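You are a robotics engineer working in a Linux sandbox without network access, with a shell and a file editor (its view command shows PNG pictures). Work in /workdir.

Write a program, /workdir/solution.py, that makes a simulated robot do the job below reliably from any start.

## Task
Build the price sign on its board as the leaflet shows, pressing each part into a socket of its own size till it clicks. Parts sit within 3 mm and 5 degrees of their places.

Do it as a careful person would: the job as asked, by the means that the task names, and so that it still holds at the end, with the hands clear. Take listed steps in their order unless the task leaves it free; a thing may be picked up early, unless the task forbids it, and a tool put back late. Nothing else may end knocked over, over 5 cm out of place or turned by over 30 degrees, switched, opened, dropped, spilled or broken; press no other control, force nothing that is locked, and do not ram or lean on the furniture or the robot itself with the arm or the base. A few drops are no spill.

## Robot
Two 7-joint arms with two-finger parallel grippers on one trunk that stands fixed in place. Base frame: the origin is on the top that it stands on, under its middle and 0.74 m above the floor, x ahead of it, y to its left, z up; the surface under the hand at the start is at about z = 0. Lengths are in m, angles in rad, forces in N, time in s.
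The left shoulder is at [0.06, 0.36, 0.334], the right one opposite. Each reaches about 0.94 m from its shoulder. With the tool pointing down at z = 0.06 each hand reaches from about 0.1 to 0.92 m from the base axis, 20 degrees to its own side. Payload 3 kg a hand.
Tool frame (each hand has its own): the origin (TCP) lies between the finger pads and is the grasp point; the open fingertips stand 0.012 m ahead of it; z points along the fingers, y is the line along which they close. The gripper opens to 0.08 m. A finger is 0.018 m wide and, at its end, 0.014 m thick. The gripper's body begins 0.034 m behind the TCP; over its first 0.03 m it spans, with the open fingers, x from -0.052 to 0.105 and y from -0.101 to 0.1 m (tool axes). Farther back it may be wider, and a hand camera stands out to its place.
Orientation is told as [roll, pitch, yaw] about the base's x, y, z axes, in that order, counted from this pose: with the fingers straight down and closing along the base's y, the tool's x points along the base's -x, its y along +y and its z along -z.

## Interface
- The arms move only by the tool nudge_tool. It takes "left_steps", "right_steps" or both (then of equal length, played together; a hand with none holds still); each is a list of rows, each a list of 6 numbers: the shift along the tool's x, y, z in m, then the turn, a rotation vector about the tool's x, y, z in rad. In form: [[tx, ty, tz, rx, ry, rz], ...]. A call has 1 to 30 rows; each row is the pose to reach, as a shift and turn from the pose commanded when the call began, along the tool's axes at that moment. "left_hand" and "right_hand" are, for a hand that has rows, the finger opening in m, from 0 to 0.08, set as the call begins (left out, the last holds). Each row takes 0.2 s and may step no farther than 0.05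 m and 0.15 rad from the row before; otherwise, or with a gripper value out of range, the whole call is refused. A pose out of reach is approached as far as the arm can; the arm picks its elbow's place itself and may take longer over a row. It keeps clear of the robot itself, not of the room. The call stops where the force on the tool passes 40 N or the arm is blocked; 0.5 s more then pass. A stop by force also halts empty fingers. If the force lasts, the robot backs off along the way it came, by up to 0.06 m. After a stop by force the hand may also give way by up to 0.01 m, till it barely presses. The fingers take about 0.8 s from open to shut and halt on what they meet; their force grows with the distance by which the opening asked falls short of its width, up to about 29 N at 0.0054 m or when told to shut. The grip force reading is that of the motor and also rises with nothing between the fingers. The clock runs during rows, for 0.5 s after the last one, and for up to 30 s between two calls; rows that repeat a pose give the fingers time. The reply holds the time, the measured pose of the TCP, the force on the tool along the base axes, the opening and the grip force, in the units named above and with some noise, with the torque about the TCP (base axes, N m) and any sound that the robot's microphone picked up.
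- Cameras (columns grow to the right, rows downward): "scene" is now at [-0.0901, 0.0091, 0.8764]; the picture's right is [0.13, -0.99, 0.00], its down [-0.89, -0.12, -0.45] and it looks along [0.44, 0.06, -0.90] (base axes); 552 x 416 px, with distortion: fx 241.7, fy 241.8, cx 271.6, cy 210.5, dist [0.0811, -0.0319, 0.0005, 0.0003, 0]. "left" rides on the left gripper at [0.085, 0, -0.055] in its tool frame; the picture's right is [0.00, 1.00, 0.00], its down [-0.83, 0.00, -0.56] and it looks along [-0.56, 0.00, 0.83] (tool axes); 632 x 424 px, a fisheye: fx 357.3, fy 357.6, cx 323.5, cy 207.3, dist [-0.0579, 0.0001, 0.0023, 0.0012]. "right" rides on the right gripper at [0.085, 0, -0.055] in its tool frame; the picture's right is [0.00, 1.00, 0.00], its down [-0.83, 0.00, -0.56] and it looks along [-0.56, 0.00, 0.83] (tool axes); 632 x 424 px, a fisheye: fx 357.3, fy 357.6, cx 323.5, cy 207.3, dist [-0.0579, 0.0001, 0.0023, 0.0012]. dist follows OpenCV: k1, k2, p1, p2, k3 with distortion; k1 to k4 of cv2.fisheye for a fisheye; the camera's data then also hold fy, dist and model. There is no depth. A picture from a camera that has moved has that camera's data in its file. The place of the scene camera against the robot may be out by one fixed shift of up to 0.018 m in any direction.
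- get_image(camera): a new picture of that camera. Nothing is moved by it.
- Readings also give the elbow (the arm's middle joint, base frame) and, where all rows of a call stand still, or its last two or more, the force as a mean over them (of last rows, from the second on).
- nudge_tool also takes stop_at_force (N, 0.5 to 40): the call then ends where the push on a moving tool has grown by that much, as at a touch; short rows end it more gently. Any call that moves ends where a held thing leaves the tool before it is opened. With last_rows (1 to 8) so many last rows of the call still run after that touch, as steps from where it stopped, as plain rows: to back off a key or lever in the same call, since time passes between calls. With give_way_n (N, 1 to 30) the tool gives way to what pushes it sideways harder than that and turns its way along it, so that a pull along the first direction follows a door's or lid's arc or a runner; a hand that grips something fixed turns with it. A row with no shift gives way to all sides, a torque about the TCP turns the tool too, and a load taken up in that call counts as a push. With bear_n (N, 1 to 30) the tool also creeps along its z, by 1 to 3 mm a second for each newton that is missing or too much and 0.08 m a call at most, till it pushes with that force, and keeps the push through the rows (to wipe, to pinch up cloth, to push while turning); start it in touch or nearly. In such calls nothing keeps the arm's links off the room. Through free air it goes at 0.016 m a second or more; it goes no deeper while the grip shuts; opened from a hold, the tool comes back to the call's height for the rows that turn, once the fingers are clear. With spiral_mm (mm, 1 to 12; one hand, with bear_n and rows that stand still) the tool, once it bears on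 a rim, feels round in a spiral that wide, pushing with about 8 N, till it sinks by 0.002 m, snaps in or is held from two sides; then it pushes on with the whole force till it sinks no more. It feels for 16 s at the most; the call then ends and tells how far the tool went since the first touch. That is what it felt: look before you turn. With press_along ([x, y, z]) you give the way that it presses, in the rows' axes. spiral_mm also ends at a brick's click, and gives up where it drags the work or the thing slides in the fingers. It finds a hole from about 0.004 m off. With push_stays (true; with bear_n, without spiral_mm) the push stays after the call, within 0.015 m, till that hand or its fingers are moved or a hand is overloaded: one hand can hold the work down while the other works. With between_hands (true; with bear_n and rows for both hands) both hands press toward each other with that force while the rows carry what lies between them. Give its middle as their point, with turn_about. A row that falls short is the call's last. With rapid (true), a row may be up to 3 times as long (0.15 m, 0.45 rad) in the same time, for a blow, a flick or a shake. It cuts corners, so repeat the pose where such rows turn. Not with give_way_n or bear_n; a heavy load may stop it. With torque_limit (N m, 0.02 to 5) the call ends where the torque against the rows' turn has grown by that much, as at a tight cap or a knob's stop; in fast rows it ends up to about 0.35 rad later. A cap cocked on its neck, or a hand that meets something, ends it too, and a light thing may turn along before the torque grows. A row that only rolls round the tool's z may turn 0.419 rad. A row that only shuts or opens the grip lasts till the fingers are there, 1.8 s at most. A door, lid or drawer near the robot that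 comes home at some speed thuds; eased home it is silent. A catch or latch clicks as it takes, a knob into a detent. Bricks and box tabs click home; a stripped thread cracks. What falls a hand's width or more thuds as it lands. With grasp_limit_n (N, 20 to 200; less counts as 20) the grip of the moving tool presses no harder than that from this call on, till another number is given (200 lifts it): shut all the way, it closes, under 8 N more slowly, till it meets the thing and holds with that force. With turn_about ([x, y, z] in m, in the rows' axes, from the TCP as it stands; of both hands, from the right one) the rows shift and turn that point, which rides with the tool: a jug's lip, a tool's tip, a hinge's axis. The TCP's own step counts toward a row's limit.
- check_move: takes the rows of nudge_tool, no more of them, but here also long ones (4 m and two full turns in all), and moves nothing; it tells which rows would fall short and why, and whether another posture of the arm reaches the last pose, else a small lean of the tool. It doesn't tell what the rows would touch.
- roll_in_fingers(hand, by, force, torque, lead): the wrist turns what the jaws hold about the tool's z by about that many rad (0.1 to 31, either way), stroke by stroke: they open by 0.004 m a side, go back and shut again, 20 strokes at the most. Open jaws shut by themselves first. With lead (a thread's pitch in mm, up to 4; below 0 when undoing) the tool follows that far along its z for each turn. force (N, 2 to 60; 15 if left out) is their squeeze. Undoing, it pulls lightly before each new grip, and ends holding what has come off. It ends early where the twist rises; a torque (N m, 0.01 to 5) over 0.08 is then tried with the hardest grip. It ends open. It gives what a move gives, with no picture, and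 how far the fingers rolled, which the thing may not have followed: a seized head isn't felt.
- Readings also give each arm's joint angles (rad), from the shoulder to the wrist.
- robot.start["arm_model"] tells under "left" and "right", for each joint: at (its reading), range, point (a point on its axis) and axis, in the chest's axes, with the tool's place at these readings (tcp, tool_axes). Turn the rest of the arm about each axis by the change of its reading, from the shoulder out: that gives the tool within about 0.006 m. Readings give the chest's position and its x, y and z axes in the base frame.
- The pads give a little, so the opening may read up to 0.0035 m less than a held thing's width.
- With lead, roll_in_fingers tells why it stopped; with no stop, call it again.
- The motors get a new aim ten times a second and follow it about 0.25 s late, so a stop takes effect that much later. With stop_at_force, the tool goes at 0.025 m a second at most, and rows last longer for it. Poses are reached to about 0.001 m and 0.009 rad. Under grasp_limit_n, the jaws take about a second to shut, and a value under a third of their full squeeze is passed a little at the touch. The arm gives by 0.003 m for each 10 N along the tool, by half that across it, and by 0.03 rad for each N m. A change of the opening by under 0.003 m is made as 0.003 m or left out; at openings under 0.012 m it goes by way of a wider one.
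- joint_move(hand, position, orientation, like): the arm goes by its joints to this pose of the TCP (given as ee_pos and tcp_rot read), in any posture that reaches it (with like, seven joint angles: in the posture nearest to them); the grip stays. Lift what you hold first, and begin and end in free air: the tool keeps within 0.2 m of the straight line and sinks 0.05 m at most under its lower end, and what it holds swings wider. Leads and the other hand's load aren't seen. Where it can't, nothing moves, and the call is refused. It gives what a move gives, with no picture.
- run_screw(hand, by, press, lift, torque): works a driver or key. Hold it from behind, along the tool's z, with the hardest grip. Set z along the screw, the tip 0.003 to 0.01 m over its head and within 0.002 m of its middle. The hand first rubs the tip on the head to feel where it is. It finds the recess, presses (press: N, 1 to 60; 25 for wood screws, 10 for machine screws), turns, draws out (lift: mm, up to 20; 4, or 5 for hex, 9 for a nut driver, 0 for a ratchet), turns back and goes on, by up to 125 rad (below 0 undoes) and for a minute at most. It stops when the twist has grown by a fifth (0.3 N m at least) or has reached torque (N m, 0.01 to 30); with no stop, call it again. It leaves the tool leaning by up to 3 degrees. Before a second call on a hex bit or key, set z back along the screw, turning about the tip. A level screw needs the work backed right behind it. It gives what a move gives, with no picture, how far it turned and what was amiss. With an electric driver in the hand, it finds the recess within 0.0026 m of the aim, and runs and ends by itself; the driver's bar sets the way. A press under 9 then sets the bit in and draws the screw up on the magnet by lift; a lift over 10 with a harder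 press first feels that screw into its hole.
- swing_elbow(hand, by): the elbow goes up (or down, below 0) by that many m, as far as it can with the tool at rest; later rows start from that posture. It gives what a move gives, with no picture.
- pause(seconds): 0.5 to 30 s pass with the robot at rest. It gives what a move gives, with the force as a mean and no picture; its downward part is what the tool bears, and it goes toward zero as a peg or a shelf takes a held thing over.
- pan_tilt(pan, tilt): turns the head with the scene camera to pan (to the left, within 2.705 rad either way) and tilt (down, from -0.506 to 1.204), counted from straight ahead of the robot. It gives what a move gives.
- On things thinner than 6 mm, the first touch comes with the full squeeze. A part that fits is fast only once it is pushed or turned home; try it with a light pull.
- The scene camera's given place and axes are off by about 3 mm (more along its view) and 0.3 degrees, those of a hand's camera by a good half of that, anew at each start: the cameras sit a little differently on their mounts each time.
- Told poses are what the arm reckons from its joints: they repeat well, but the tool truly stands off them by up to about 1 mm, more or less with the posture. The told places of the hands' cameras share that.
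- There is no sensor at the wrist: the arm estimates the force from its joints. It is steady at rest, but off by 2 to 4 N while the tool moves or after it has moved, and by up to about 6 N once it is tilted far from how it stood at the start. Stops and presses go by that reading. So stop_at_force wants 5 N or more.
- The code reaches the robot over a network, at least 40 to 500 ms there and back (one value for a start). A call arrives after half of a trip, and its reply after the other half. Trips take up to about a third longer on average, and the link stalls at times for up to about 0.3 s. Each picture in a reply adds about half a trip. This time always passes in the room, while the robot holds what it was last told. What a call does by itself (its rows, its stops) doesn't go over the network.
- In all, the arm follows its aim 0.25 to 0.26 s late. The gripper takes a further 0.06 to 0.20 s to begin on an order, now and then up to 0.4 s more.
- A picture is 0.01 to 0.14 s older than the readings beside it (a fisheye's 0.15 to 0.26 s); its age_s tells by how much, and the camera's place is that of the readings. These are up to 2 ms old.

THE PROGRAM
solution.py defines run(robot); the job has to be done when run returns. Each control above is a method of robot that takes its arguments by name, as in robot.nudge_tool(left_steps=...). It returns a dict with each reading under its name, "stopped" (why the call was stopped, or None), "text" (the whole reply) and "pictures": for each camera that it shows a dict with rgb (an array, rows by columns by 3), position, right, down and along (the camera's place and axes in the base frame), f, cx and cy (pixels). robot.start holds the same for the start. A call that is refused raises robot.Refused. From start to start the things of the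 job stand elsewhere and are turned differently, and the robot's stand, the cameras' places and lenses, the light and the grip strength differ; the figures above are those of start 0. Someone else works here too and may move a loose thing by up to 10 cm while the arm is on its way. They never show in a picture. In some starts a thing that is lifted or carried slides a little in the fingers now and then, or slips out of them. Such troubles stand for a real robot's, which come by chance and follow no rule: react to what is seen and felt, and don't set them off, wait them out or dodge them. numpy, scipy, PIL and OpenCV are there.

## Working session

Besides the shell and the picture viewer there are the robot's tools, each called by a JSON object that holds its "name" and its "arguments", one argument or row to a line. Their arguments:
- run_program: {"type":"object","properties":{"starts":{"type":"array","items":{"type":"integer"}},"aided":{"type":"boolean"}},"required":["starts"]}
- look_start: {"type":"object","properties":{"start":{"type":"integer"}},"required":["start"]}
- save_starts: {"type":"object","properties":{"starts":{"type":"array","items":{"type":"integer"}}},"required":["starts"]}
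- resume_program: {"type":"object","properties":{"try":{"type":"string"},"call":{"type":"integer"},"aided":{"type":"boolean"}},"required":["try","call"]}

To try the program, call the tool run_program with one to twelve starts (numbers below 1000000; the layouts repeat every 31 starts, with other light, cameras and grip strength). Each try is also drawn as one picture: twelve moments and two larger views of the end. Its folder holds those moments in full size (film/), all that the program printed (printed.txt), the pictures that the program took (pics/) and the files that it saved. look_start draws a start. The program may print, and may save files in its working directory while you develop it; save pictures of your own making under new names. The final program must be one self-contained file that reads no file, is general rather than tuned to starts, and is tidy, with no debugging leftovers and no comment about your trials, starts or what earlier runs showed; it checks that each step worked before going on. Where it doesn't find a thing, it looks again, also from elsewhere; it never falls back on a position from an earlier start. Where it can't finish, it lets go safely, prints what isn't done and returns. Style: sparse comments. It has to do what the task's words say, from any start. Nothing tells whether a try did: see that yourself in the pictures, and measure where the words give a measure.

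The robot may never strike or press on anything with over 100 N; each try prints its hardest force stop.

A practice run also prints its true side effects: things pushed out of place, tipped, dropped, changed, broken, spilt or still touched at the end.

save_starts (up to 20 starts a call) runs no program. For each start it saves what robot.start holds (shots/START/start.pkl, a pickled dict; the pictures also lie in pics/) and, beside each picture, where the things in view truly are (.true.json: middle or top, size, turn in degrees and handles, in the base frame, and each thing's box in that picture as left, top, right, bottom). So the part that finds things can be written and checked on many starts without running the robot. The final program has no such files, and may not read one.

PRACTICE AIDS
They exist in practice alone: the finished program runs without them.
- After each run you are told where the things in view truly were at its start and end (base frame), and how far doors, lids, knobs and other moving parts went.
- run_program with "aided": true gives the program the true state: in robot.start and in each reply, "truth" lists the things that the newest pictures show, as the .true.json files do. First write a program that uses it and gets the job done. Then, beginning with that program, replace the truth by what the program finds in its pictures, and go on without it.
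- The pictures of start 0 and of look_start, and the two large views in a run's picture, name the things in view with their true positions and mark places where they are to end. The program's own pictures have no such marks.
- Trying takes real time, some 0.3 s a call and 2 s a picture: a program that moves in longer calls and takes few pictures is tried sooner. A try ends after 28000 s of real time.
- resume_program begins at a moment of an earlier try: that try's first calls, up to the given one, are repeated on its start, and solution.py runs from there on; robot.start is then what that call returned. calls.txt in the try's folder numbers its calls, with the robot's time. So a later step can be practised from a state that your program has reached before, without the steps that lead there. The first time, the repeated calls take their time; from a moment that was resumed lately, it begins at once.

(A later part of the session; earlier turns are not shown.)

```bash
cd /workdir; cat src/a_head.py src/d_things.py src/f_plan.py src/f_plan2.py
```

```text
"""Build the price sign: find the parts, turn them upright from hand to hand, press them home."""
import copy
import itertools
from collections import namedtuple

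import cv2
import numpy as np
from scipy import ndimage
from scipy.spatial import ConvexHull
from scipy.spatial.distance import cdist
from scipy.spatial.transform import Rotation

MM = 0.001
UP = np.array([0.0, 0.0, 1.0])
DOWN = np.diag([-1.0, 1.0, -1.0])


def unit(v):
    v = np.asarray(v, float)
    return v / (np.linalg.norm(v, axis=-1, keepdims=True) + 1e-12)


def pose(p=(0, 0, 0), R=None):
    T = np.eye(4)
    T[:3, 3] = p
    if R is not None:
        T[:3, :3] = R
    return T


def spin(axis, angle):
    return pose(R=Rotation.from_rotvec(np.eye(3)['xyz'.index(axis)] * angle).as_matrix())


def twist(v):
    return pose(v[:3], Rotation.from_rotvec(v[3:]).as_matrix())


def untwist(T):
    return np.r_[T[:3, 3], Rotation.from_matrix(T[:3, :3]).as_rotvec()]


def inv(T):
    return pose(-T[:3, :3].T @ T[:3, 3], T[:3, :3].T)


def apply(T, P):
    return np.asarray(P) @ T[:3, :3].T + T[:3, 3]


def shifted(T, v):
    return pose(v) @ T


def nudged(T, step):
    """A level pose moved by x, y and a turn on the spot."""
    return shifted(T, [step[0], step[1], 0]) @ spin('z', step[2])


def aimed(p, z, x):
    z = unit(z)
    x = unit(np.asarray(x, float) - z * np.dot(x, z))
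    return pose(p, np.c_[x, np.cross(z, x), z])


def turned(A, B):
    return np.arccos(np.clip(((A[:3, :3] * B[:3, :3]).sum() - 1) / 2, -1, 1))


def apart(A, B):
    return np.linalg.norm(A[:3, 3] - B[:3, 3])




# ---------------------------------------------------------------- the job's things
# A part's frame: origin under its black foot, x along its length, z up as it sits in its socket.

LYING, UPRIGHT, UPTURNED = range(3)
FOOT, RIM, BOARD = 6 * MM, 24 * MM, np.array([240, 195]) * MM


class Kind:
    def __init__(self, name, colour, size, foot, sockets, solids, waist=None):
        self.name, self.colour = name, colour
        self.length, self.width, self.height = np.array(size) * MM
        self.foot, self.finned = np.array(foot) * MM, waist is not None
        self.waist = waist * MM if self.finned else self.width
        self.shape = Shape([box(*foot, (0, 6), 'black')] + solids, MM)
        self.cloud = self.shape.surface(1600)
        self.sockets = [pose([x * MM, y * MM, -FOOT]) @ spin('z', np.radians(a)) for x, y, a in sockets]
        self.middle = np.array([0, 0, self.height / 2])
        self.turns = [spin('z', a) for a in np.arange(0, 6, np.pi / 2 if size[0] == size[1] else np.pi)]
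        lean = np.arctan2(self.width - self.waist, 2 * (self.height - 8.5 * MM))
        self.rests = [self.resting(spin('x', a)) for a in (np.pi / 2 + lean, 0, np.pi)[:2 if lean else 3]]
        self.blunt = len(self.shape.V) == 8 * len(self.shape.solids)

    def resting(self, T):
        """The same attitude, with the part on the ground and the middle of its main piece over the origin."""
        x, y, _ = apply(T, max(self.shape.solids, key=lambda s: np.ptp(s.V[:, 2])).V).mean(0)
        return shifted(T, [-x, -y, -apply(T, self.shape.V)[:, 2].min()])

    def attitude(self, T):
        return int(np.argmax([max(rest[2, :3] @ (T @ turn)[2, :3] for turn in self.turns) for rest in self.rests]))

    def put(self, T):
        """The pose at rest on the table that is nearest to this one."""
        rest = self.rests[self.attitude(T)]
        T = max((T @ turn for turn in self.turns), key=lambda S: rest[2, :3] @ S[2, :3])
        return aimed(apply(T, inv(rest)[:3, 3]) * [1, 1, 0], UP, T[:3, 0]) @ rest

    def like(self, T, other):
        """Of the poses that look the same as T, the one nearest to the other."""
        return min((T @ turn for turn in self.turns), key=lambda S: turned(S, other))


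def bar(name, colour, length, width, sockets):
    a, b = length / 2, width / 2
    head = prism([(a, 0), (a - b, b), (b - a, b), (-a, 0), (b - a, -b), (a - b, -b)], 'z', (6, 18), colour)
    return Kind(name, colour, (length, width, 18), (length - width - 2, width - 3), sockets, [head])


def digit(x, y, across, up):
    return ([(x, y + k * up, 0) for k in (-1, 0, 1)],
            [(x + i * across / 2, y + j * up / 2, 90) for i in (-1, 1) for j in (-1, 1)])


LARGE, SMALL = digit(-66, -14, 54, 68), digit(42, -29, 44, 54)
FIN = prism([(-38, 8.5), (-38, 30), (-28, 42), (28, 42), (38, 30), (38, 8.5)], 'y', (-2, 2), 'black')
# In the leaflet's order; sockets in mm and degrees from the board's middle.
KINDS = [bar('short red bar', 'red', 50, 14, LARGE[0]),
         bar('long red bar', 'red', 64, 14, LARGE[1]),
         bar('short green bar', 'green', 40, 12, SMALL[0]),
         bar('long green bar', 'green', 50, 12, SMALL[1]),
         Kind('blue driver', 'blue', (44, 18, 20), (36, 14), [(101, -27, 90)],
              [box(43.4, 17.4, (6, 19.5), 'blue'), box(32, 14, (19.5, 20), 'metal')]),
         Kind('yellow dot', 'yellow', (14, 14, 18), (10, 10), [(-8, -82, 0)], [box(14, 14, (6, 18), 'yellow')]),
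         Kind('visor', 'black', (76, 16, 42), (68, 12), [(-66, 84, 0), (42, 55, 0)],
              [box(76, 16, (6, 8.5), 'black'), FIN], waist=4)]


def rim_walls(kind, socket):
    for turn, (a, b) in zip(range(4), itertools.cycle([kind.foot / MM / 2 + 0.3, kind.foot[::-1] / MM / 2 + 0.3])):
        wall = prism([(a, 0), (a + 2, 0), (a + 2, 6), (a + 1.2, 6), (a, 4.8)], 'y', (-b - 2, b + 2), 'white')
        yield wall.moved(socket @ spin('z', turn * np.pi / 2))


# The board's frame lies at the top of its rims.
PLATE = box(*BOARD / MM, (-24, -6), 'board')
HANDLE = KINDS[3].sockets[1]
RIMS = [wall for kind in KINDS for socket in kind.sockets for wall in rim_walls(kind, socket)]

OCTAGON = np.array([(np.cos(a), np.sin(a)) for a in (np.arange(8) + 0.5) * np.pi / 4]) / np.cos(np.pi / 8)
MAST = [prism(OCTAGON * 51, 'z', (0, 66), 'hand'), box((-110, 74), 56, (84, 108), 'hand'),
        prism(OCTAGON * 17, 'z', (0, 900), 'hand').moved(pose([0, 0, 0.1]) @ spin('y', -0.24))]
CIRCLE = np.array([(np.cos(a), np.sin(a)) for a in np.arange(16) * np.pi / 8])
# Each arm's foot with its flange, and above it the room that the robot keeps its hands out of.
ARM_FEET = [solid.moved(pose([0.06, 0.36 * s, 0])) for s in (-1, 1) for solid in (
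    prism(CIRCLE * 76, 'z', (0, 80), 'hand'), prism([(-150, -75), (15, -94), (40, -65), (40, 65), (15, 94), (-150, 75)], 'z', (0, 20), 'hand'),
    prism(CIRCLE * 93 - [0, 5 * s], 'z', (48, 130), 'hand'), prism(CIRCLE * 102, 'z', (128, 175), 'hand'))]
# The leaflet's frame lies in the middle of its lower edge, x pointing to its back.
STAND = [(-2, 0), (146, 266), (195, 266), (195, 0)]
SURROUNDS = [box((208, 900), 4000, (0, 2000), 'white'), box(1600, (720, 2000), (0, 100), 'white'),
             box(1600, (-2000, -720), (0, 100), 'white')]
UNSEEN = [box((330, 900), 4000, (0, 280), 'white'), box((-50, 900), 4000, (0, 120), 'white'),
          box((745, 900), 4000, (0, 2000), 'white')]

LENS = aimed([0.085, 0, -0.055], [-0.085, 0, 0.125], [0, 1, 0])
PAD_OUTLINE = np.array([(-9.25, -4.6), (10.0, -4.6), (9.85, 9.27), (-8, 9.27)])
OPEN_PADS = Shape([prism(PAD_OUTLINE * k, 'y', (s * a, s * b), colour) for s in (-1, 1)
                   for k, a, b, colour in ((1, 42.45, 48.65, 'pad'), (1.01, 39.95, 42.95, 'hand'))], 0.7 * MM)
PALM = [prism([(-24, -34), (24, -34), (32, -55), (32, -100), (-32, -100), (-32, -55)], 'y', (-101, 101), 'hand'),
        box((-52, -32), 28, (-66, -46), 'pad')]
STALK = [prism([(92, -38), (106, -59), (84, -74), (70, -53)], 'y', (-16, 16), 'pad'),
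         prism([(30, -92), (30, -80), (76, -58), (80, -70)], 'y', (-7, 7), 'pad')]


def fingers(opening):
    out = []
    for s in (-1, 1):
        for yz, x, colour in (([(0, -4.6), (8.7, -4.6), (8.7, 12), (0, 12)], 9, 'pad'),
                              ([(8.7, -4.6), (15, -4.6), (13.5, 12), (8.7, 12)], 9, 'hand'),
                              ([(6, -4.6), (15, -4.6), (26, -22), (26, -34), (10, -34)], 10.5, 'hand')):
            out.append(prism([(s * (opening / MM / 2 + y), z) for y, z in yz], 'x', (-x, x), colour))
    return out


# ---------------------------------------------------------------- keeping clear

def skin(opening, load=None):
    """Small balls on the hand's surface, as rows of x, y, z, radius in the tool frame. Each radius holds a margin."""
    rows = [(s * x, y, z, 16) for x, z in ((13, -46), (20, -62), (20, -88)) for s in (-1, 1) for y in np.linspace(-90, 90, 8)]
    rows += [(-46, y, z, 10) for y in (-7, 7) for z in (-52, -60)] + [(50, 0, -76, 14)]
    rows += [(x, y, z, 11) for y in (-9, 9) for x, z in ((90, -47), (97, -60), (82, -65), (79, -55))]
    tip = [(x, y, 10.5, 3) for x in (-7.5, 0, 7.5) for y in (1.5, 7, 12.5)] + [(x, y, z, 3.5) for x in (-7.5, 7.5) for y, z in (
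        (1.5, 3), (13, 3), (14, -5), (19, -13), (24.5, -22))]
    rows += [(x, s * (opening / MM / 2 + y), z, r) for s in (-1, 1) for x, y, z, r in tip]
    rows = np.array(rows) * MM
    return rows if load is None else np.vstack([rows, np.c_[load, np.full(len(load), 2 * MM)]])


class Clutter:
    """The table and the convex things on it, each shrunk by the give."""

    def __init__(self, solids, floor=0.0, give=0.0):
        self.groups, self.floor = [], floor
        for group in ([s for s in solids if s.V[:, 2].max() < 0.07], [s for s in solids if s.V[:, 2].max() >= 0.07]):
            if group:
                n = max(len(s.d) for s in group)
                planes = np.float32([np.resize(np.c_[s.N, s.d + give], (n, 4)) for s in group]).transpose(2, 1, 0)
                self.groups.append((planes.reshape(4, -1), n, max(s.V[:, 2].max() for s in group)))

    def gap(self, P, radius):
        """The least gap for each set of balls."""
        gap = P[..., 2] - radius - self.floor
        for planes, n, top in self.groups:
            near = P[..., 2] - radius < top + 0.03
            d = (np.float32(P[near]) @ planes[:3] + planes[3]).reshape(-1, n, planes.shape[1] // n).max(1).min(1)
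            gap[near] = np.minimum(gap[near], d - np.broadcast_to(radius, near.shape)[near])
        return gap.min(-1)

    def hand_gap(self, poses, balls):
        poses = np.asarray(poses)
        return self.gap(balls[:, :3] @ poses[:, :3, :3].transpose(0, 2, 1) + poses[:, None, :3, 3], balls[:, 3])


def line(A, B, step=6 * MM):
    move = untwist(inv(A) @ B)
    n = int(max(np.linalg.norm(move[:3]) / step, np.linalg.norm(move[3:]) / 0.1)) + 1
    return [A @ twist(move * i / n) for i in range(n + 1)]


Body = namedtuple('Body', 'links hand')


def body(chain, q, hand):
    return Body(np.c_[chain.balls(q)[0], RADIUS][~IN_HAND], np.c_[apply(chain.tool(q), hand[:, :3]), hand[:, 3]])


def link_slack(chain, Q, clutter, other):
    """Clearance beyond the wanted margins: of the links from things, and of the arm from itself and the other."""
    B, links = chain.balls(Q), (FRAME > 1) & ~IN_HAND
    slack = np.minimum(own_gap(B) - 0.018, clutter.gap(B[:, links], RADIUS[links]) - 0.02)
    if other is not None:
        slack = np.minimum(slack, gaps_between(B[:, FRAME > 1], RADIUS[FRAME > 1], other.links) - 0.02)
        slack = np.minimum(slack, gaps_between(B[:, links], RADIUS[links], other.hand) - 0.02)
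    return slack


def slack(chain, Q, clutter, hand, other):
    P, R = chain.frames(Q)
    H = hand[:, :3] @ R[:, 8].transpose(0, 2, 1) + P[:, 8:]
    gap = clutter.gap(H, hand[:, 3])
    near = np.linalg.norm(P[:, 8] - other.hand[:, :3].mean(0), axis=1) < 0.3
    if near.any():
        gap[near] = np.minimum(gap[near], gaps_between(H[near], hand[:, 3], other.hand))
    return np.minimum(link_slack(chain, Q, clutter, other), gap - 0.015)


def effort(A, B):
    d = abs(np.asarray(A) - B)
    return d.max(-1) + 0.25 * np.linalg.norm(d, axis=-1)


def route(chain, a, b, room, tries):
    """Postures leading from a to b on straight lines in joint space, or None. room(Q) is the slack."""
    ends = np.array([a, b])
    at_ends = np.minimum(room(ends), 0.005) - 0.002

    def free(Q):
        need = (at_ends + 0.025 * np.linalg.norm(Q[:, None] - ends, axis=2)).min(1)
        return room(Q) > np.minimum(need, 0)

    def clear(p, q):
        Q = np.linspace(p, q, int(abs(q - p).max() / 0.025) + 3)
        return free(Q[::6]).all() and free(Q).all()

    if clear(a, b):
        return [b]
    rng = np.random.default_rng(tries)
    V = a + rng.uniform(0, 1, (tries, 1)) * (b - a) + rng.normal(0, 1, (tries, 7)) * rng.uniform(0.1, 0.9, (tries, 1))
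    V = V[chain.margin(V) > 0.06]
    V = V[room(V) > 0.005] if len(V) else V
    after_a, before_b = [], []
    for v in V[np.argsort(effort(V, a) + effort(V, b))]:
        first, second = clear(a, v), clear(v, b)
        if first and second:
            return [v, b]
        after_a += [v] * int(first)
        before_b += [v] * int(second)
    pairs = sorted(itertools.product(after_a, before_b), key=lambda p: effort(a, p[0]) + effort(*p) + effort(p[1], b))
    return next(([u, v, b] for u, v in pairs[:tries // 3] if clear(u, v)), None)


def legs(chain, a, b):
    """Split a move so that the tool neither strays nor sinks more than the robot allows."""
    P = chain.frames(np.linspace(a, b, 21))[0][:, 8]
    strays = np.linalg.norm(P - np.linspace(P[0], P[-1], 21), axis=1).max()
    if strays < 0.16 and min(P[0, 2], P[-1, 2]) - P[:, 2].min() < 0.035:
        return [b]
    return legs(chain, a, (a + b) / 2) + legs(chain, (a + b) / 2, b)


def strain(chain, Q):
    """How awkward these postures are."""
    return 0.1 / np.maximum(chain.margin(Q), 0.01) + 0.12 * (Q[:, 2] ** 2 + Q[:, 4] ** 2) + 3 * np.maximum(Q[:, 3] + 1, 0)


def postures(chain, poses, clutter, other):
    """Postures at the first pose from which the arm can slide through the others, with their costs."""
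    Q = chain.solve(poses[0])
    cost, now = np.zeros(len(Q)), Q
    for i, T in enumerate(poses):
        now = chain.follow(now, T) if i else now
        keep = (chain.margin(now) > 0.06) & (now[:, 3] < -0.55) & (abs(now - Q).max(1) < 0.7)
        Q, now, cost = Q[keep], now[keep], cost[keep]
        if not len(Q):
            break
        room = link_slack(chain, now, clutter, other)
        cost = np.maximum(cost, strain(chain, now) + 25 * np.maximum(0.02 - room, 0))
        Q, now, cost = (x[room > -0.008] for x in (Q, now, cost))
    return Q, cost


# ---------------------------------------------------------------- grips
# G is the tool's pose in the part's frame.

Grip = namedtuple('Grip', 'G width gape cost')
Ways = namedtuple('Ways', 'Q cost tags')
HOVER, TIP_GAP, GIVE = 0.055, 2.5 * MM, 5 * MM
# Tilts of the hand, camera up, with the lift that each needs to keep the hand's body off the table.
LEANS = ((0, 0), (0.4, 0), (-0.4, 0), (0.75, 0), (0.93, 0), (1.0, 0.0045))


def dip(tilt):
    """How far the lowest corner of a tilted fingertip lies below the grasp point."""
    return 0.012 * np.cos(tilt) + 0.009 * abs(np.sin(tilt))


def head_grips(kind):
    """Grips from above that leave the foot free for its socket."""
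    lowest = 0.0205 if kind.finned else 0.009
    sides = [(0, kind.waist, 0.0)] + [(np.pi / 2, kind.length, 0.3)] * int(kind.blunt and kind.length > kind.width)
    return [Grip(aimed([0, 0, lowest + dip(tilt)], -UP, [1, 0, 0]) @ spin('z', yaw + half) @ spin('y', tilt),
                 width, max(width + 0.01, 0.02), cost + 4 * abs(tilt))
            for tilt in (0, 0.35, -0.35) for yaw, width, cost in sides for half in (0, np.pi)]


def foot_grips(kind, attitude):
    """Grips on the ends of the foot that leave the head free for the other hand."""
    if attitude == UPTURNED:
        poses = [(aimed([0, 0, -0.0075], UP, [0, 1, 0]) @ spin('z', half), 0) for half in (0, np.pi)]
    else:
        poses = [(aimed([0, dip(t) + TIP_GAP - kind.width / 2, 0.0045 - dip(np.pi / 2 - t)],
                        [0, -np.cos(t), np.sin(t)], [0, 0, -1]), 5 * t) for t in (0, 0.3)]
    return [Grip(G, kind.foot[0], min(kind.length + 0.008, 0.08), cost) for G, cost in poses]


def rim_grips():
    return [Grip(aimed([0, 0, TIP_GAP + dip(tilt)], -UP, [1, 0, 0]) @ spin('z', half) @ spin('y', tilt), 0.0136, 0.021, 4 * abs(tilt))
            for tilt in (0, 0.25, -0.25) for half in (0, np.pi)]


def plate_grips(part):
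    """Grips on the strip of a lying visor's plate that stands above its fin."""
    if not part.kind.finned or abs(part.T[2, 1]) < 0.9:
        return []
    side = spin('z', np.pi * (part.T[2, 1] < 0))
    return [Grip(side @ aimed([x, TIP_GAP + dip(tilt), 0.00425], [0, -1, 0], [1, 0, 0]) @ spin('z', half) @ spin('y', tilt),
                 0.0085, 0.021, abs(tilt) + 25 * abs(x)) for x in (0, 0.025, -0.025) for tilt, _ in LEANS for half in (0, np.pi)]


def pinches(part, clutter, raises=(0,), spares=(0.014, 0.008)):
    """Grips that do to shift a part however it lies, and on whose way the fingers meet nothing else."""
    kind, out = part.kind, []
    level = aimed(middle(part), UP, part.T[:3, 0] if abs(part.T[2, 0]) < 0.9 else part.T[:3, 1])
    P = apply(inv(level) @ part.T, kind.cloud[0])
    centre, size = (P.min(0) + P.max(0)) / 2, np.ptp(P, axis=0)
    for axis, off, skew, (tilt, lift), up in itertools.product((0, 1), (0, 0.2, -0.2, 0.36, -0.36), (0, 0.35, -0.35), LEANS, raises):
        if skew and not (axis and off):
            continue
        place = centre + off * size * np.eye(3)[1 - axis]
        under = P[abs(P - place)[:, 1 - axis] < 0.009, 2].min()
        for half in (0, np.pi):
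            T = aimed([0, 0, 0], -UP, np.eye(3)[1 - axis]) @ spin('z', half + skew) @ spin('y', tilt)
            T[:3, 3] = [*(place - 0.006 * T[:3, 2])[:2], under + up + lift + dip(tilt) + TIP_GAP]
            x, y, z = apply(inv(T), P).T
            swept, held = y[(abs(x) < 0.009) & (z < 0.012)], y[(abs(x) < 0.008) & (abs(z - 0.002) < 0.007)]
            if len(held) < 8 or np.ptp(swept) > min(np.ptp(held) + 0.005, 0.077):
                continue
            T, width = level @ T @ pose([0, (swept.min() + swept.max()) / 2, 0]), np.ptp(swept)
            if clutter.hand_gap([T], skin(width))[0] > -MM:
                cost = abs(tilt) + 3 * abs(off) + 3 * abs(skew) + 0.6 * (axis == 0) + 150 * lift + 1.8 * abs(up) / size[2]
                out += [Grip(inv(part.T) @ T, width * (1 - abs(skew) / 2), min(width + spare, 0.08), cost + 80 * (spares[0] - spare))
                        for spare in spares]
    return out


def parting(grip):
    """The opening with which the fingers let go among seated parts."""
    return max(grip.width + 0.006, 0.013)


def above(T):
    """The pose back along the tool from which it comes in."""
    return T @ pose([0, 0, -HOVER / max(-T[2, 2], 0.6)])


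def gather(options):
    """Join (postures, costs, tag) triples."""
    options = [o for o in options if len(o[0])]
    if not options:
        return None
    return Ways(np.vstack([o[0] for o in options]), np.concatenate([o[1] for o in options]), [o[2] for o in options for _ in o[0]])


def approach(arm, poses, opening, clutter):
    """Postures at the first pose from which the hand slides clear of all things through the others, with their costs."""
    def path(step):
        return poses[:1] + [T for A, B in zip(poses, poses[1:]) for T in line(A, B, step)[1:]]

    end, hand = poses[-1], skin(opening)
    if apart(end, pose(arm.chain.base)) > 0.95 or clutter.hand_gap(poses, hand).min() < 0 or clutter.hand_gap(path(0.012), hand).min() < 0:
        return np.zeros((0, 7)), np.zeros(0)
    Q, cost = postures(arm.chain, path(0.03), clutter, arm.other.stump())
    snags = sum(apart(poses[0], T) < 0.015 and turned(poses[0], T) < 0.2 for T in arm.snags)
    return Q, cost + 2.5 * max(-arm.chain.sign * end[1, 3], 0) + 3 * snags
```

```bash
cd /workdir; cat src/g_hand.py; sed -n 1,330p src/h_job.py
```

```text
# ---------------------------------------------------------------- moving an arm

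class Trouble(Exception):
    """A step didn't work. The second argument, if any, is the place to look at next."""


class Dropped(Trouble):
    pass


Held = namedtuple('Held', 'kind T grip')


class Arm:
    def __init__(self, robot, side):
        self.robot, self.side, self.chain = robot, side, Chain(side)
        self.load, self.other, self.mount, self.calibrated = None, None, LENS, False
        self.clicked, self.snags = False, []
        self.read(robot.start)

    def read(self, reply):
        s = self.side
        self.T = pose(reply[s + '_ee_pos'], Rotation.from_euler('xyz', reply[s + '_tcp_rot']).as_matrix() @ DOWN)
        self.q = self.chain.convert(reply[s + '_joint angles'])
        self.opening = reply[s + '_gripper_width']

    def call(self, name, **arguments):
        reply = getattr(self.robot, name)(**arguments)
        self.clicked |= any(word in str(reply.get('heard')) for word in ('snap', 'click'))
        for arm in (self, self.other):
            arm.read(reply)
        for arm in (self, self.other):
            told = f'({arm.side} hand): the held thing left' in str(reply['stopped'])
            if arm.load is not None and (told or arm.opening < arm.load.grip.width / 2):
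                kind, arm.load = arm.load.kind, None
                raise Dropped(f'the {kind.name} slipped out', arm.T[:3, 3] * [1, 1, 0])
        return reply

    @property
    def held_at(self):
        return self.T @ self.load.T

    def body(self):
        return body(self.chain, self.q, self.skin())

    def stump(self):
        """The pieces of this arm that cannot get out of the way."""
        column = [(0, 0, z, radius) for z, radius in ((0.165, 0.064), (0.225, 0.07), (0.29, 0.085), (0.333, 0.09))]
        return Body(np.vstack([BALLS[FRAME == 0, 1:], column]) + [*self.chain.base, 0], np.array([[0, 0, 9.0, 0]]))

    def skin(self):
        return skin(self.opening, None if self.load is None else apply(self.load.T, self.load.kind.shape.V))

    def slide(self, *poses, speed=0.12, **how):
        """Move the tool on straight lines through these poses; tells whether it got there."""
        path = [self.T]
        for T in poses:
            path += line(path[-1], T, 0.2 * speed)[1:]
        for i in range(1, len(path), 30):
            if self.rows([untwist(inv(self.T) @ T).tolist() for T in path[i:i + 30]], **how)['stopped']:
                return False
        return apart(self.T, path[-1]) < 2.5 * MM and turned(self.T, path[-1]) < 0.04

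    def rows(self, rows, **how):
        return self.call('nudge_tool', **{self.side + '_steps': rows}, **how)

    def still(self, count, **how):
        return self.rows([[0.0] * 6] * count, **how)

    def jaws(self, opening):
        if abs(opening - self.opening) > 1.5 * MM:
            self.still(3, **{self.side + '_hand': float(min(opening, 0.08))})

    def grasp(self, width):
        """Shut the fingers; tells whether they met a thing of this width."""
        self.still(5, **{self.side + '_hand': 0.0})
        for _ in range(2):
            if self.opening > width + 2 * MM:
                self.still(3)
        return max(width - 4 * MM, width / 2) < self.opening < width + 2 * MM

    def bear(self, force, **how):
        self.still(3, bear_n=force, press_along=(-self.T[2, :3]).tolist(), **how)

    def release(self, opening):
        self.load = None
        self.jaws(opening)

    def rise(self, by):
        return self.slide(shifted(self.T, UP * by))

    def joint_move(self, q):
        T = self.chain.tool(q)
        return self.call('joint_move', hand=self.side, position=T[:3, 3].tolist(), like=self.chain.convert(q).tolist(),
                         orientation=Rotation.from_matrix(T[:3, :3] @ DOWN).as_euler('xyz').tolist())

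    def swing(self, q, halvings=3):
        """Go straight to a posture, in shorter steps if the robot refuses, and back again if it meets something."""
        start = self.q
        try:
            if not self.joint_move(q)['stopped']:
                return True
            halvings = 0
            self.joint_move(start)
        except self.robot.Refused:
            pass
        return halvings > 0 and abs(q - start).max() > 0.2 and all(self.swing(v, halvings - 1) for v in ((start + q) / 2, q))

    def travel(self, Q, cost, clutter, fence):
        """Go to the cheapest of these postures to which there is a way; returns its index, or None.
        A load stays within the fence if it can."""
        other, hand = self.other.body(), self.skin()
        cost = cost + effort(Q, self.q) + 99 * (link_slack(self.chain, Q, clutter, other) < -0.012)

        def room(V):
            return slack(self.chain, V, clutter, hand, other)

        def fenced(goal):
            limit = min(fence(self.chain.frames([self.q, goal])[0][:, 8]).min() - 0.02, 0)
            return lambda V: np.minimum(room(V), fence(self.chain.frames(V)[0][:, 8]) - limit)

        for attempt in range(5):
            if cost.min() > 90:
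                break
            best, tries = cost.argmin(), 200 + 100 * attempt
            path = self.load and route(self.chain, self.q, Q[best], fenced(Q[best]), 2 * tries) or route(self.chain, self.q, Q[best], room, tries)
            if path and all(self.swing(q) for via in path for q in legs(self.chain, self.q, via)):
                return best
            cost = cost + 1.5 * (effort(Q, Q[best]) < 0.6)
            self.snags += [self.chain.tool(Q[best])] * (attempt == 0)
        return None

    def view(self):
        other = self.other
        solids = [s.moved(self.T) for s in fingers(self.opening) + PALM]
        solids += [s.moved(other.T) for s in fingers(other.opening) + PALM + STALK]
        balls = np.vstack([self.body().links[FRAME[~IN_HAND] < 6], other.body().links])
        view = View(self.robot.get_image(camera=self.side)['pictures'][self.side], self.T @ self.mount, solids, balls)
        if not self.calibrated and self.opening > 0.079:
            self.calibrate(view)
        return view

    def calibrate(self, view):
        """Find where the camera sits from the open finger pads in its picture."""
        guesses = [self.T @ pose(np.array([0.83, 0, 0.56]) * k * MM) for k in (-2, 0, 2)]
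        best = max((fit(view, OPEN_PADS, T, [2 * MM] * 3 + [1e-3] * 3, reaches=(12, 8, 5, 3, 2, 2)) for T in guesses),
                   key=lambda f: f.score)
        if best.score > 0.75:
            self.mount, self.calibrated = inv(best.T) @ view.T, True
            view.T = self.T @ self.mount


# ---------------------------------------------------------------- the job

Plan = namedtuple('Plan', 'cost arm part ways spot')


class Job:
    def __init__(self, robot):
        self.robot, self.bench = robot, Bench()
        self.arms = left, right = Arm(robot, 'left'), Arm(robot, 'right')
        left.other, right.other = right, left
        self.rng, self.whim = np.random.default_rng(0), 0.0
        self.board_shift, self.board_lost = np.zeros(3), False
        self.presses = 0  # Pressing and lifting take turns on a part that lies over its socket.

    def noise(self, size=None):
        """Grows with each failure, so that another way is tried."""
        return self.whim * self.rng.random(size)

    # ---- getting about

    def go(self, arm, ways):
        """Bring the arm into one of these postures; returns its tag."""
        air = self.bench.airspace()
        self.withdraw(arm, air)
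        cost = ways.cost + self.noise(len(ways.Q))
        goal = body(arm.chain, ways.Q[(cost + effort(ways.Q, arm.q)).argmin()], arm.skin())
        for margin in (0.07, 9):
            if arm.other.load is None and self.room(arm.other, arm.other.q, goal)[0] < margin:
                self.park(arm.other, goal)
            index = arm.travel(ways.Q, cost, air, self.bench.fence)
            if index is not None:
                return ways.tags[index]
        raise Trouble(f'the {arm.side} arm found no way')

    @staticmethod
    def room(arm, Q, goal):
        return gaps_between(arm.chain.balls(Q)[:, FRAME > 1], RADIUS[FRAME > 1], np.vstack(goal))

    def withdraw(self, arm, air):
        hand, other = arm.skin(), arm.other.body()
        here = np.c_[apply(arm.T, hand[:, :3]), hand[:, 3]]
        if gaps_between(here[None, :, :3], hand[:, 3], other.hand)[0] < 0.005:
            arm.slide(arm.T @ pose([0, 0, -0.04]))
        elif air.hand_gap([arm.T], hand)[0] < 0 and arm.T[2, 3] < 0.09:
            arm.slide(above(arm.T))

    def park(self, arm, goal):
        air = self.bench.airspace()
        self.withdraw(arm, air)
        Q = np.array([[arm.chain.sign * a, lean, 0, lean - 1.9, 0, 1.9, np.clip(arm.q[6], -1.5, 1.5)]
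                      for a in np.arange(-0.2, 2.7, 0.4) for lean in (-0.6, -0.2)])
        room = self.room(arm, Q, goal)
        cost = 15 * np.maximum(0.18 - room, 0) + 100 * np.maximum(0.05 - room, 0) + 0.3 * abs(abs(Q[:, 0]) - 0.9)
        arm.travel(Q, cost - cost.min() + self.noise(len(Q)), air, self.bench.fence)

    def look(self, at, height=0.42, slant=(0, 0), arms=None):
        """A view of this point from a hand's camera, or None."""
        air = self.bench.airspace()
        for arm in arms or sorted(self.arms, key=lambda a: abs(a.chain.base[1] - at[1])):
            options = []
            for lean, side in [(0, 0)] + list(itertools.product((0.25, 0.55), np.arange(6) * np.pi / 3)):
                offset = lean * np.array([np.cos(side), np.sin(side)])
                eye, extra = at + height * np.r_[offset, 1], 3 * np.linalg.norm(offset - slant) + 2 * self.noise()
                for roll in np.arange(8) * np.pi / 4:
                    T = aimed(eye, at - eye, [np.sin(roll), np.cos(roll), 0]) @ inv(LENS)
                    if air.hand_gap([T], skin(0.08))[0] > 0.02:
                        Q, cost = postures(arm.chain, [T], air, arm.other.stump())
                        options.append((Q, cost + extra + 0.7 * abs(np.sin(roll)), None))
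            ways = gather(options)
            if ways is not None:
                try:
                    self.go(arm, ways)
                except Dropped:
                    raise
                except Trouble:
                    continue
                if arm.load is None:
                    arm.jaws(0.08)
                return arm.view()
        return None

    # ---- finding things

    def survey(self):
        bench, head = self.bench, View(self.robot.start['pictures']['scene'])
        gaze = head.ground([head.size / 2])[0, 1]
        for arm in self.arms:
            arm.rise(max(0.38 - arm.T[2, 3], 0))
        views = []
        for lines in ((0.42, 0.14, -0.14, -0.42), (-0.7, -0.28, 0, 0.28, 0.7)):
            for i, y in enumerate(lines):
                views += [self.look(np.array([x, gaze + y, 0])) for x in (0.15, 0.45)[::(-1) ** i]]
            views = [v for v in views if v is not None]
            area = [-0.06, gaze - max(lines) - 0.2], [0.76, gaze + max(lines) + 0.2]
            if bench.find_board(views, chart(*area, 3 * MM, RIM)):
                score, leaflet = find_leaflet(views, chart(*area, 2 * MM, 0.0), bench.board)
                if score > 0.45:
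                    break
        else:
            raise Trouble('the board and its leaflet were not found')
        bench.leaflet, bench.edge, bench.stands = leaflet, find_edge(views, leaflet), find_stands(views, leaflet)
        for view in views:
            bench.note(view, view.ground([view.size / 2])[0], 0.27)
        for arm, x, y in itertools.product(self.arms, (0.3, 0.4, 0.2), (0.2, 0.35)):
            if not arm.calibrated:
                self.look(np.array([x, arm.chain.sign * y, 0]), arms=[arm])

    def examine(self, at, height=0.3, slant=(0, 0)):
        at = np.array([at[0], at[1], 0])
        view = self.look(at, height, slant)
        if view is not None:
            if self.bench.on_board(at, 0.15) and self.check_board(view) is None and self.board_lost:
                self.find_board_again()
            self.bench.note(view, at, 0.7 * height)
        return view

    def check_board(self, view, others=()):
        """The board's pose as this view has it, or None."""
        f = self.bench.fit_board(view, self.bench.board, others)
        self.board_lost = f.score < 0.35 and f.count > 250
        if f.score < 0.6 or f.count < 100:
            return None
        self.bench.board = aimed([*f.T[:2, 3], RIM], UP, f.T[:3, 0])
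        return f.T

    def find_board_again(self, arms=None):
        centre, views = self.bench.board[:3, 3] * [1, 1, 0], []
        for y in (0, 0.12, -0.12):
            views += filter(None, [self.look(centre + [0, y, 0], arms=arms)])
            if views and (self.check_board(views[-1]) is not None
                          or self.bench.find_board(views, chart(centre[:2] - 0.3, centre[:2] + 0.3, 3 * MM, RIM))):
                return
        raise Trouble('the board was not found again')

    def search(self, kind, near, limit):
        """Look here, then at up to so many places more, till every wanted part of this kind is known."""
        bench, trust = self.bench, 0.5 + 0.1 * self.whim
        board = bench.board[:3, 3]
        places = [np.array([x, bench.leaflet[1, 3] + y, 0]) for x in (0.12, 0.31, 0.5) for y in (-0.44, -0.22, 0, 0.22, 0.44)]
        places = sorted(places + [board], key=lambda p: distance(p, near) - 0.15 * (p is board))
        for at in [near] + places[:limit]:
            view = self.examine(at + [*(self.noise(2) - self.whim / 2) * 0.04, 0])
            if view and bench.lacks(kind, trust):
                suspect = bench.find_fallen(kind, [view], trust, self.rng)[0]
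                if suspect and suspect.score > 0.1 or at is board and kind.finned:
                    self.investigate(kind, middle(suspect) if suspect and suspect.score > 0.1 else at, trust)
            if not bench.lacks(kind, trust):
                break

    def investigate(self, kind, at, trust):
        """Look at a place from all round, and deal with a part of this kind that lies askew there."""
        bench, height = self.bench, 0.26 if kind.finned else 0.22
        views = [self.examine(at, height, 0.55 * side) for side in CIRCLE[::4]]
        if any(views) and bench.lacks(kind, trust):
            part, socket = bench.find_fallen(kind, list(filter(None, views)), trust, self.rng)
            if socket is not None and self.presses + (part.T[2, 2] < 0.8 and not kind.finned) <= 0:
                self.presses += 1
                self.press_in(kind, socket)
            elif part and part.score > (0.06 - 0.015 * self.whim if kind.finned else 0.2):
                self.presses -= socket is not None
                self.rescue(part)

    # ---- choosing a way

    def ways_to_take(self, arm, part, grips, clutter, then=None):
        """Ways to come down with one of these grips and, if a move is given, to go on by it."""
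        options, best = [], np.inf
        for grip in sorted(grips, key=lambda g: g.cost):
            if best < grip.cost + 0.2 or len(options) > 11:
                break
            T = part.T @ grip.G
            Q, cost = approach(arm, [above(T), T] + ([] if then is None else [then @ T]), grip.gape, clutter)
            if len(Q):
                options.append((Q, cost + grip.cost, grip))
                best = min(best, cost.min() + grip.cost)
        return gather(options)

    def takes(self, part, grips, clutter, then=None):
        """Each arm that gets at the part with its ways, the better first."""
        takes = [(arm, self.ways_to_take(arm, part, grips, clutter, then)) for arm in self.arms]
        return sorted(((a, w) for a, w in takes if w is not None), key=lambda t: t[1].cost.min() + self.noise())

    @staticmethod
    def ways_to_seat(arm, kind, grip, board, sockets, clutter):
        options = []
        for socket, turn in itertools.product(sockets, kind.turns):
            T = board @ socket @ turn @ grip.G
            options.append((*approach(arm, [shifted(T, UP * 0.045), T], parting(grip), clutter), (socket, turn)))
        return gather(options)

    def seating_grips(self, arm, kind, board, sockets, clutter):
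        """The grips with which this arm reaches one of these sockets, each with that cost added."""
        grips, out = head_grips(kind), []
        for pair in zip(grips[::2], grips[1::2]):
            if any(g.cost < pair[0].cost + 0.5 and g.width == kind.waist for g in out):
                break
            ways = self.ways_to_seat(arm, kind, pair[0], board, sockets, clutter)
            if ways is not None:
                out += [g._replace(cost=g.cost + ways.cost.min()) for g in pair]
        return out

    def direct(self, part, seating, clutter):
        """Plans that bring a part into a socket without putting it down."""
        attitude, plans = part.kind.attitude(part.T), []
        for arm in self.arms:
            grips = seating[arm]
            if attitude != UPRIGHT:
                then = [g.cost for g in seating[arm.other] if g.width == part.kind.waist]
                grips = [g._replace(cost=g.cost + min(then)) for g in foot_grips(part.kind, attitude) if then]
            ways = self.ways_to_take(arm, part, grips, clutter)
            if ways is not None:
                plans.append(Plan(ways.cost.min() + self.noise(), arm, part, ways, None))
        return plans

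    def spots(self, kind, rest, near, without=None):
        """Poses on free table, the nearest first."""
        bench = self.bench
        x, y, _ = bench.leaflet[:3, 3]
        grid = chart([0.18, y - 0.5], [x - 0.06, y + 0.5], 0.03, 0.0).reshape(-1, 3)
        room = bench.low_things(without).gap(grid[:, None] + [0, 0, 0.012], np.zeros(1))
        cost = np.linalg.norm(grid - near * [1, 1, 0], axis=1) + 8 * np.maximum(kind.length / 2 + 0.035 - room, 0)
        cost += 3 * sum(np.maximum(abs(np.linalg.norm(grid - a.chain.base, axis=1) - 0.5) - 0.18, 0) for a in self.arms)
        chosen = []
        for i in np.argsort(cost + 0.1 * self.noise(len(grid))):
            if room[i] > kind.length / 2 + 0.008 and len(chosen) < 8 and all(distance(grid[i], p) > 0.05 for p in chosen):
                chosen.append(grid[i])
        return [pose(p) @ spin('z', yaw) @ rest for p in chosen for yaw in np.arange(8) * np.pi / 4]

    @staticmethod
    def ways_to_set_down(arm, T, grip, clutter):
        return gather([(*approach(arm, [above(T @ grip.G), T @ grip.G], grip.gape, clutter), T)])

    @staticmethod
    def shifting_grips(part, clutter):
        kind, attitude = part.kind, part.kind.attitude(part.T)
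        grips = head_grips(kind) if attitude == UPRIGHT else foot_grips(kind, attitude)
        others = pinches(part, clutter)
        if kind.finned:
            others = others + plate_grips(part) if attitude == LYING else []
        return grips + [g._replace(cost=g.cost + 0.5) for g in others]

    def detour(self, part, seating, clutter):
        """A plan that carries a part to where a direct plan exists."""
        kind = part.kind
        for arm, ways in self.takes(part, self.shifting_grips(part, clutter), clutter):
            grip = ways.tags[(ways.cost + self.noise(len(ways.cost))).argmin()]
            own = np.array([tag is grip for tag in ways.tags])
            plans = []
            for spot in self.spots(kind, kind.rests[kind.attitude(part.T)], middle(part), part):
                down = self.ways_to_set_down(arm, spot, grip, clutter)
                then = [] if down is None else self.direct(Part(kind, spot, 1), seating, clutter)
                if then:
                    cost = 1 + ways.cost.min() + down.cost.min() + min(p.cost for p in then)
                    plans.append(Plan(cost, arm, part, gather([(ways.Q[own], ways.cost[own], grip)]), spot))
                if len(plans) == 4:
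                    break
            if plans:
                return [min(plans, key=lambda p: p.cost)]
        return []

    def choose(self, kind, seating):
        parts, plans = self.bench.stock(kind), []
        for planner, give, easy in ((self.direct, 0, 4.5), (self.detour, 0, 9), (self.detour, GIVE / 2, 12), (self.detour, GIVE, 0)):
            plans += [p for part in parts for p in planner(part, seating, self.bench.clutter(part, give))]
            if any(p.cost < easy for p in plans):
                break
        if not plans:
            raise Trouble(f'no hand gets at the {kind.name}', middle(parts[self.rng.integers(len(parts))]))
        return min(plans, key=lambda p: p.cost)

    # ---- making room

    def hardship(self, board, limit=np.inf):
        """How hard the free sockets are to reach with the board at this pose, counted up to a limit."""
        bench = copy.copy(self.bench)
        bench.board, bench.loose, total = board, [], 0.0
        clutter = bench.clutter()
        for kind, socket in sorted(((k, S) for k in KINDS for S in bench.free_sockets(k)), key=lambda s: (board @ s[1])[0, 3]):
            grips = [g for arm in self.arms for g in self.seating_grips(arm, kind, board, [socket], clutter) if g.width == kind.waist]
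            total += max(min((g.cost for g in grips), default=12) - 1.8, 0)
            if total > limit:
                break
        return total

    def roomier_board(self):
        """The small shift of the board, as x, y and turn from where it was found, that best frees its sockets."""
        bench, walls = self.bench, Clutter(self.bench.furniture(), floor=-1.0)
        edge = np.vstack([np.linspace(a, b, 12) for a, b, _, _ in PLATE.edges()])
        loose = [apply(p.T, p.kind.shape.V) for p in bench.loose]
        tight = min(walls.gap(apply(bench.board, edge)[None], np.zeros(len(edge)))[0], 0.01)
        best = self.hardship(bench.board) - 1, None
        for turn, far, angle in itertools.product((0, 0.2, -0.2, 0.38, -0.38), (0.037, 0.022), np.arange(12) * np.pi / 6):
            shift = np.array([far * np.cos(angle), far * np.sin(angle), turn])
            board = nudged(bench.board, shift - self.board_shift)
            cost = 20 * far + 3 * abs(turn) + 1.5 * sum(beyond(apply(inv(board), V), BOARD).min() < 0.004 for V in loose)
            if cost < best[0] and walls.gap(apply(board, edge)[None], np.zeros(len(edge)))[0] >= tight:
                best = min(best, (cost + self.hardship(board, best[0] - cost), shift), key=lambda b: b[0])
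        return best[1]

    def shift_board(self, shift):
        """Take the board by the rim of a socket near its middle and slide it; tells whether a hand got at it."""
        bench, step = self.bench, shift - self.board_shift
        handle, clutter = Part(None, bench.board @ HANDLE, 1), bench.clutter()
        grips = [g for g in rim_grips() if clutter.hand_gap([handle.T @ g.G], skin(g.gape))[0] > 0]
        for arm, ways in self.takes(handle, grips, Clutter(bench.furniture()), nudged(bench.board, step) @ inv(bench.board)):
            grip = self.go(arm, ways)
            arm.jaws(grip.gape)
            board = self.check_board(arm.view())
            if board is None or apart(board @ HANDLE, handle.T) > 0.015:
                raise Trouble('the board is not where it was', handle.T[:3, 3])
            self.take(arm, pose(apply(board, HANDLE[:3, 3]), (bench.board @ HANDLE)[:3, :3]) @ grip.G, grip, 'board')
            board, hold = bench.board, inv(bench.board) @ shifted(arm.T, UP * 2.5 * MM)
            arm.slide(board @ hold)
            arm.slide(*[nudged(board, k * step) @ hold for k in np.linspace(0, 1, 13)[1:]], stop_at_force=25)
            arm.rise(-1.5 * MM)
            bench.board = aimed([*(arm.T @ inv(hold))[:2, 3], RIM], UP, (arm.T @ inv(hold))[:3, 0])
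            arm.release(grip.gape)
            arm.slide(above(arm.T))
            self.examine(bench.board[:3, 3], 0.34)
            self.board_shift += [*(bench.board - board)[:2, 3], untwist(inv(board) @ bench.board)[5]]
            return True
        return False

    # ---- handling a part

    def come_over(self, arm, part, ways):
        """Hover over a part and look at it again; returns the part as it is now and the grip."""
        bench, kind, place = self.bench, part.kind, middle(part)
```

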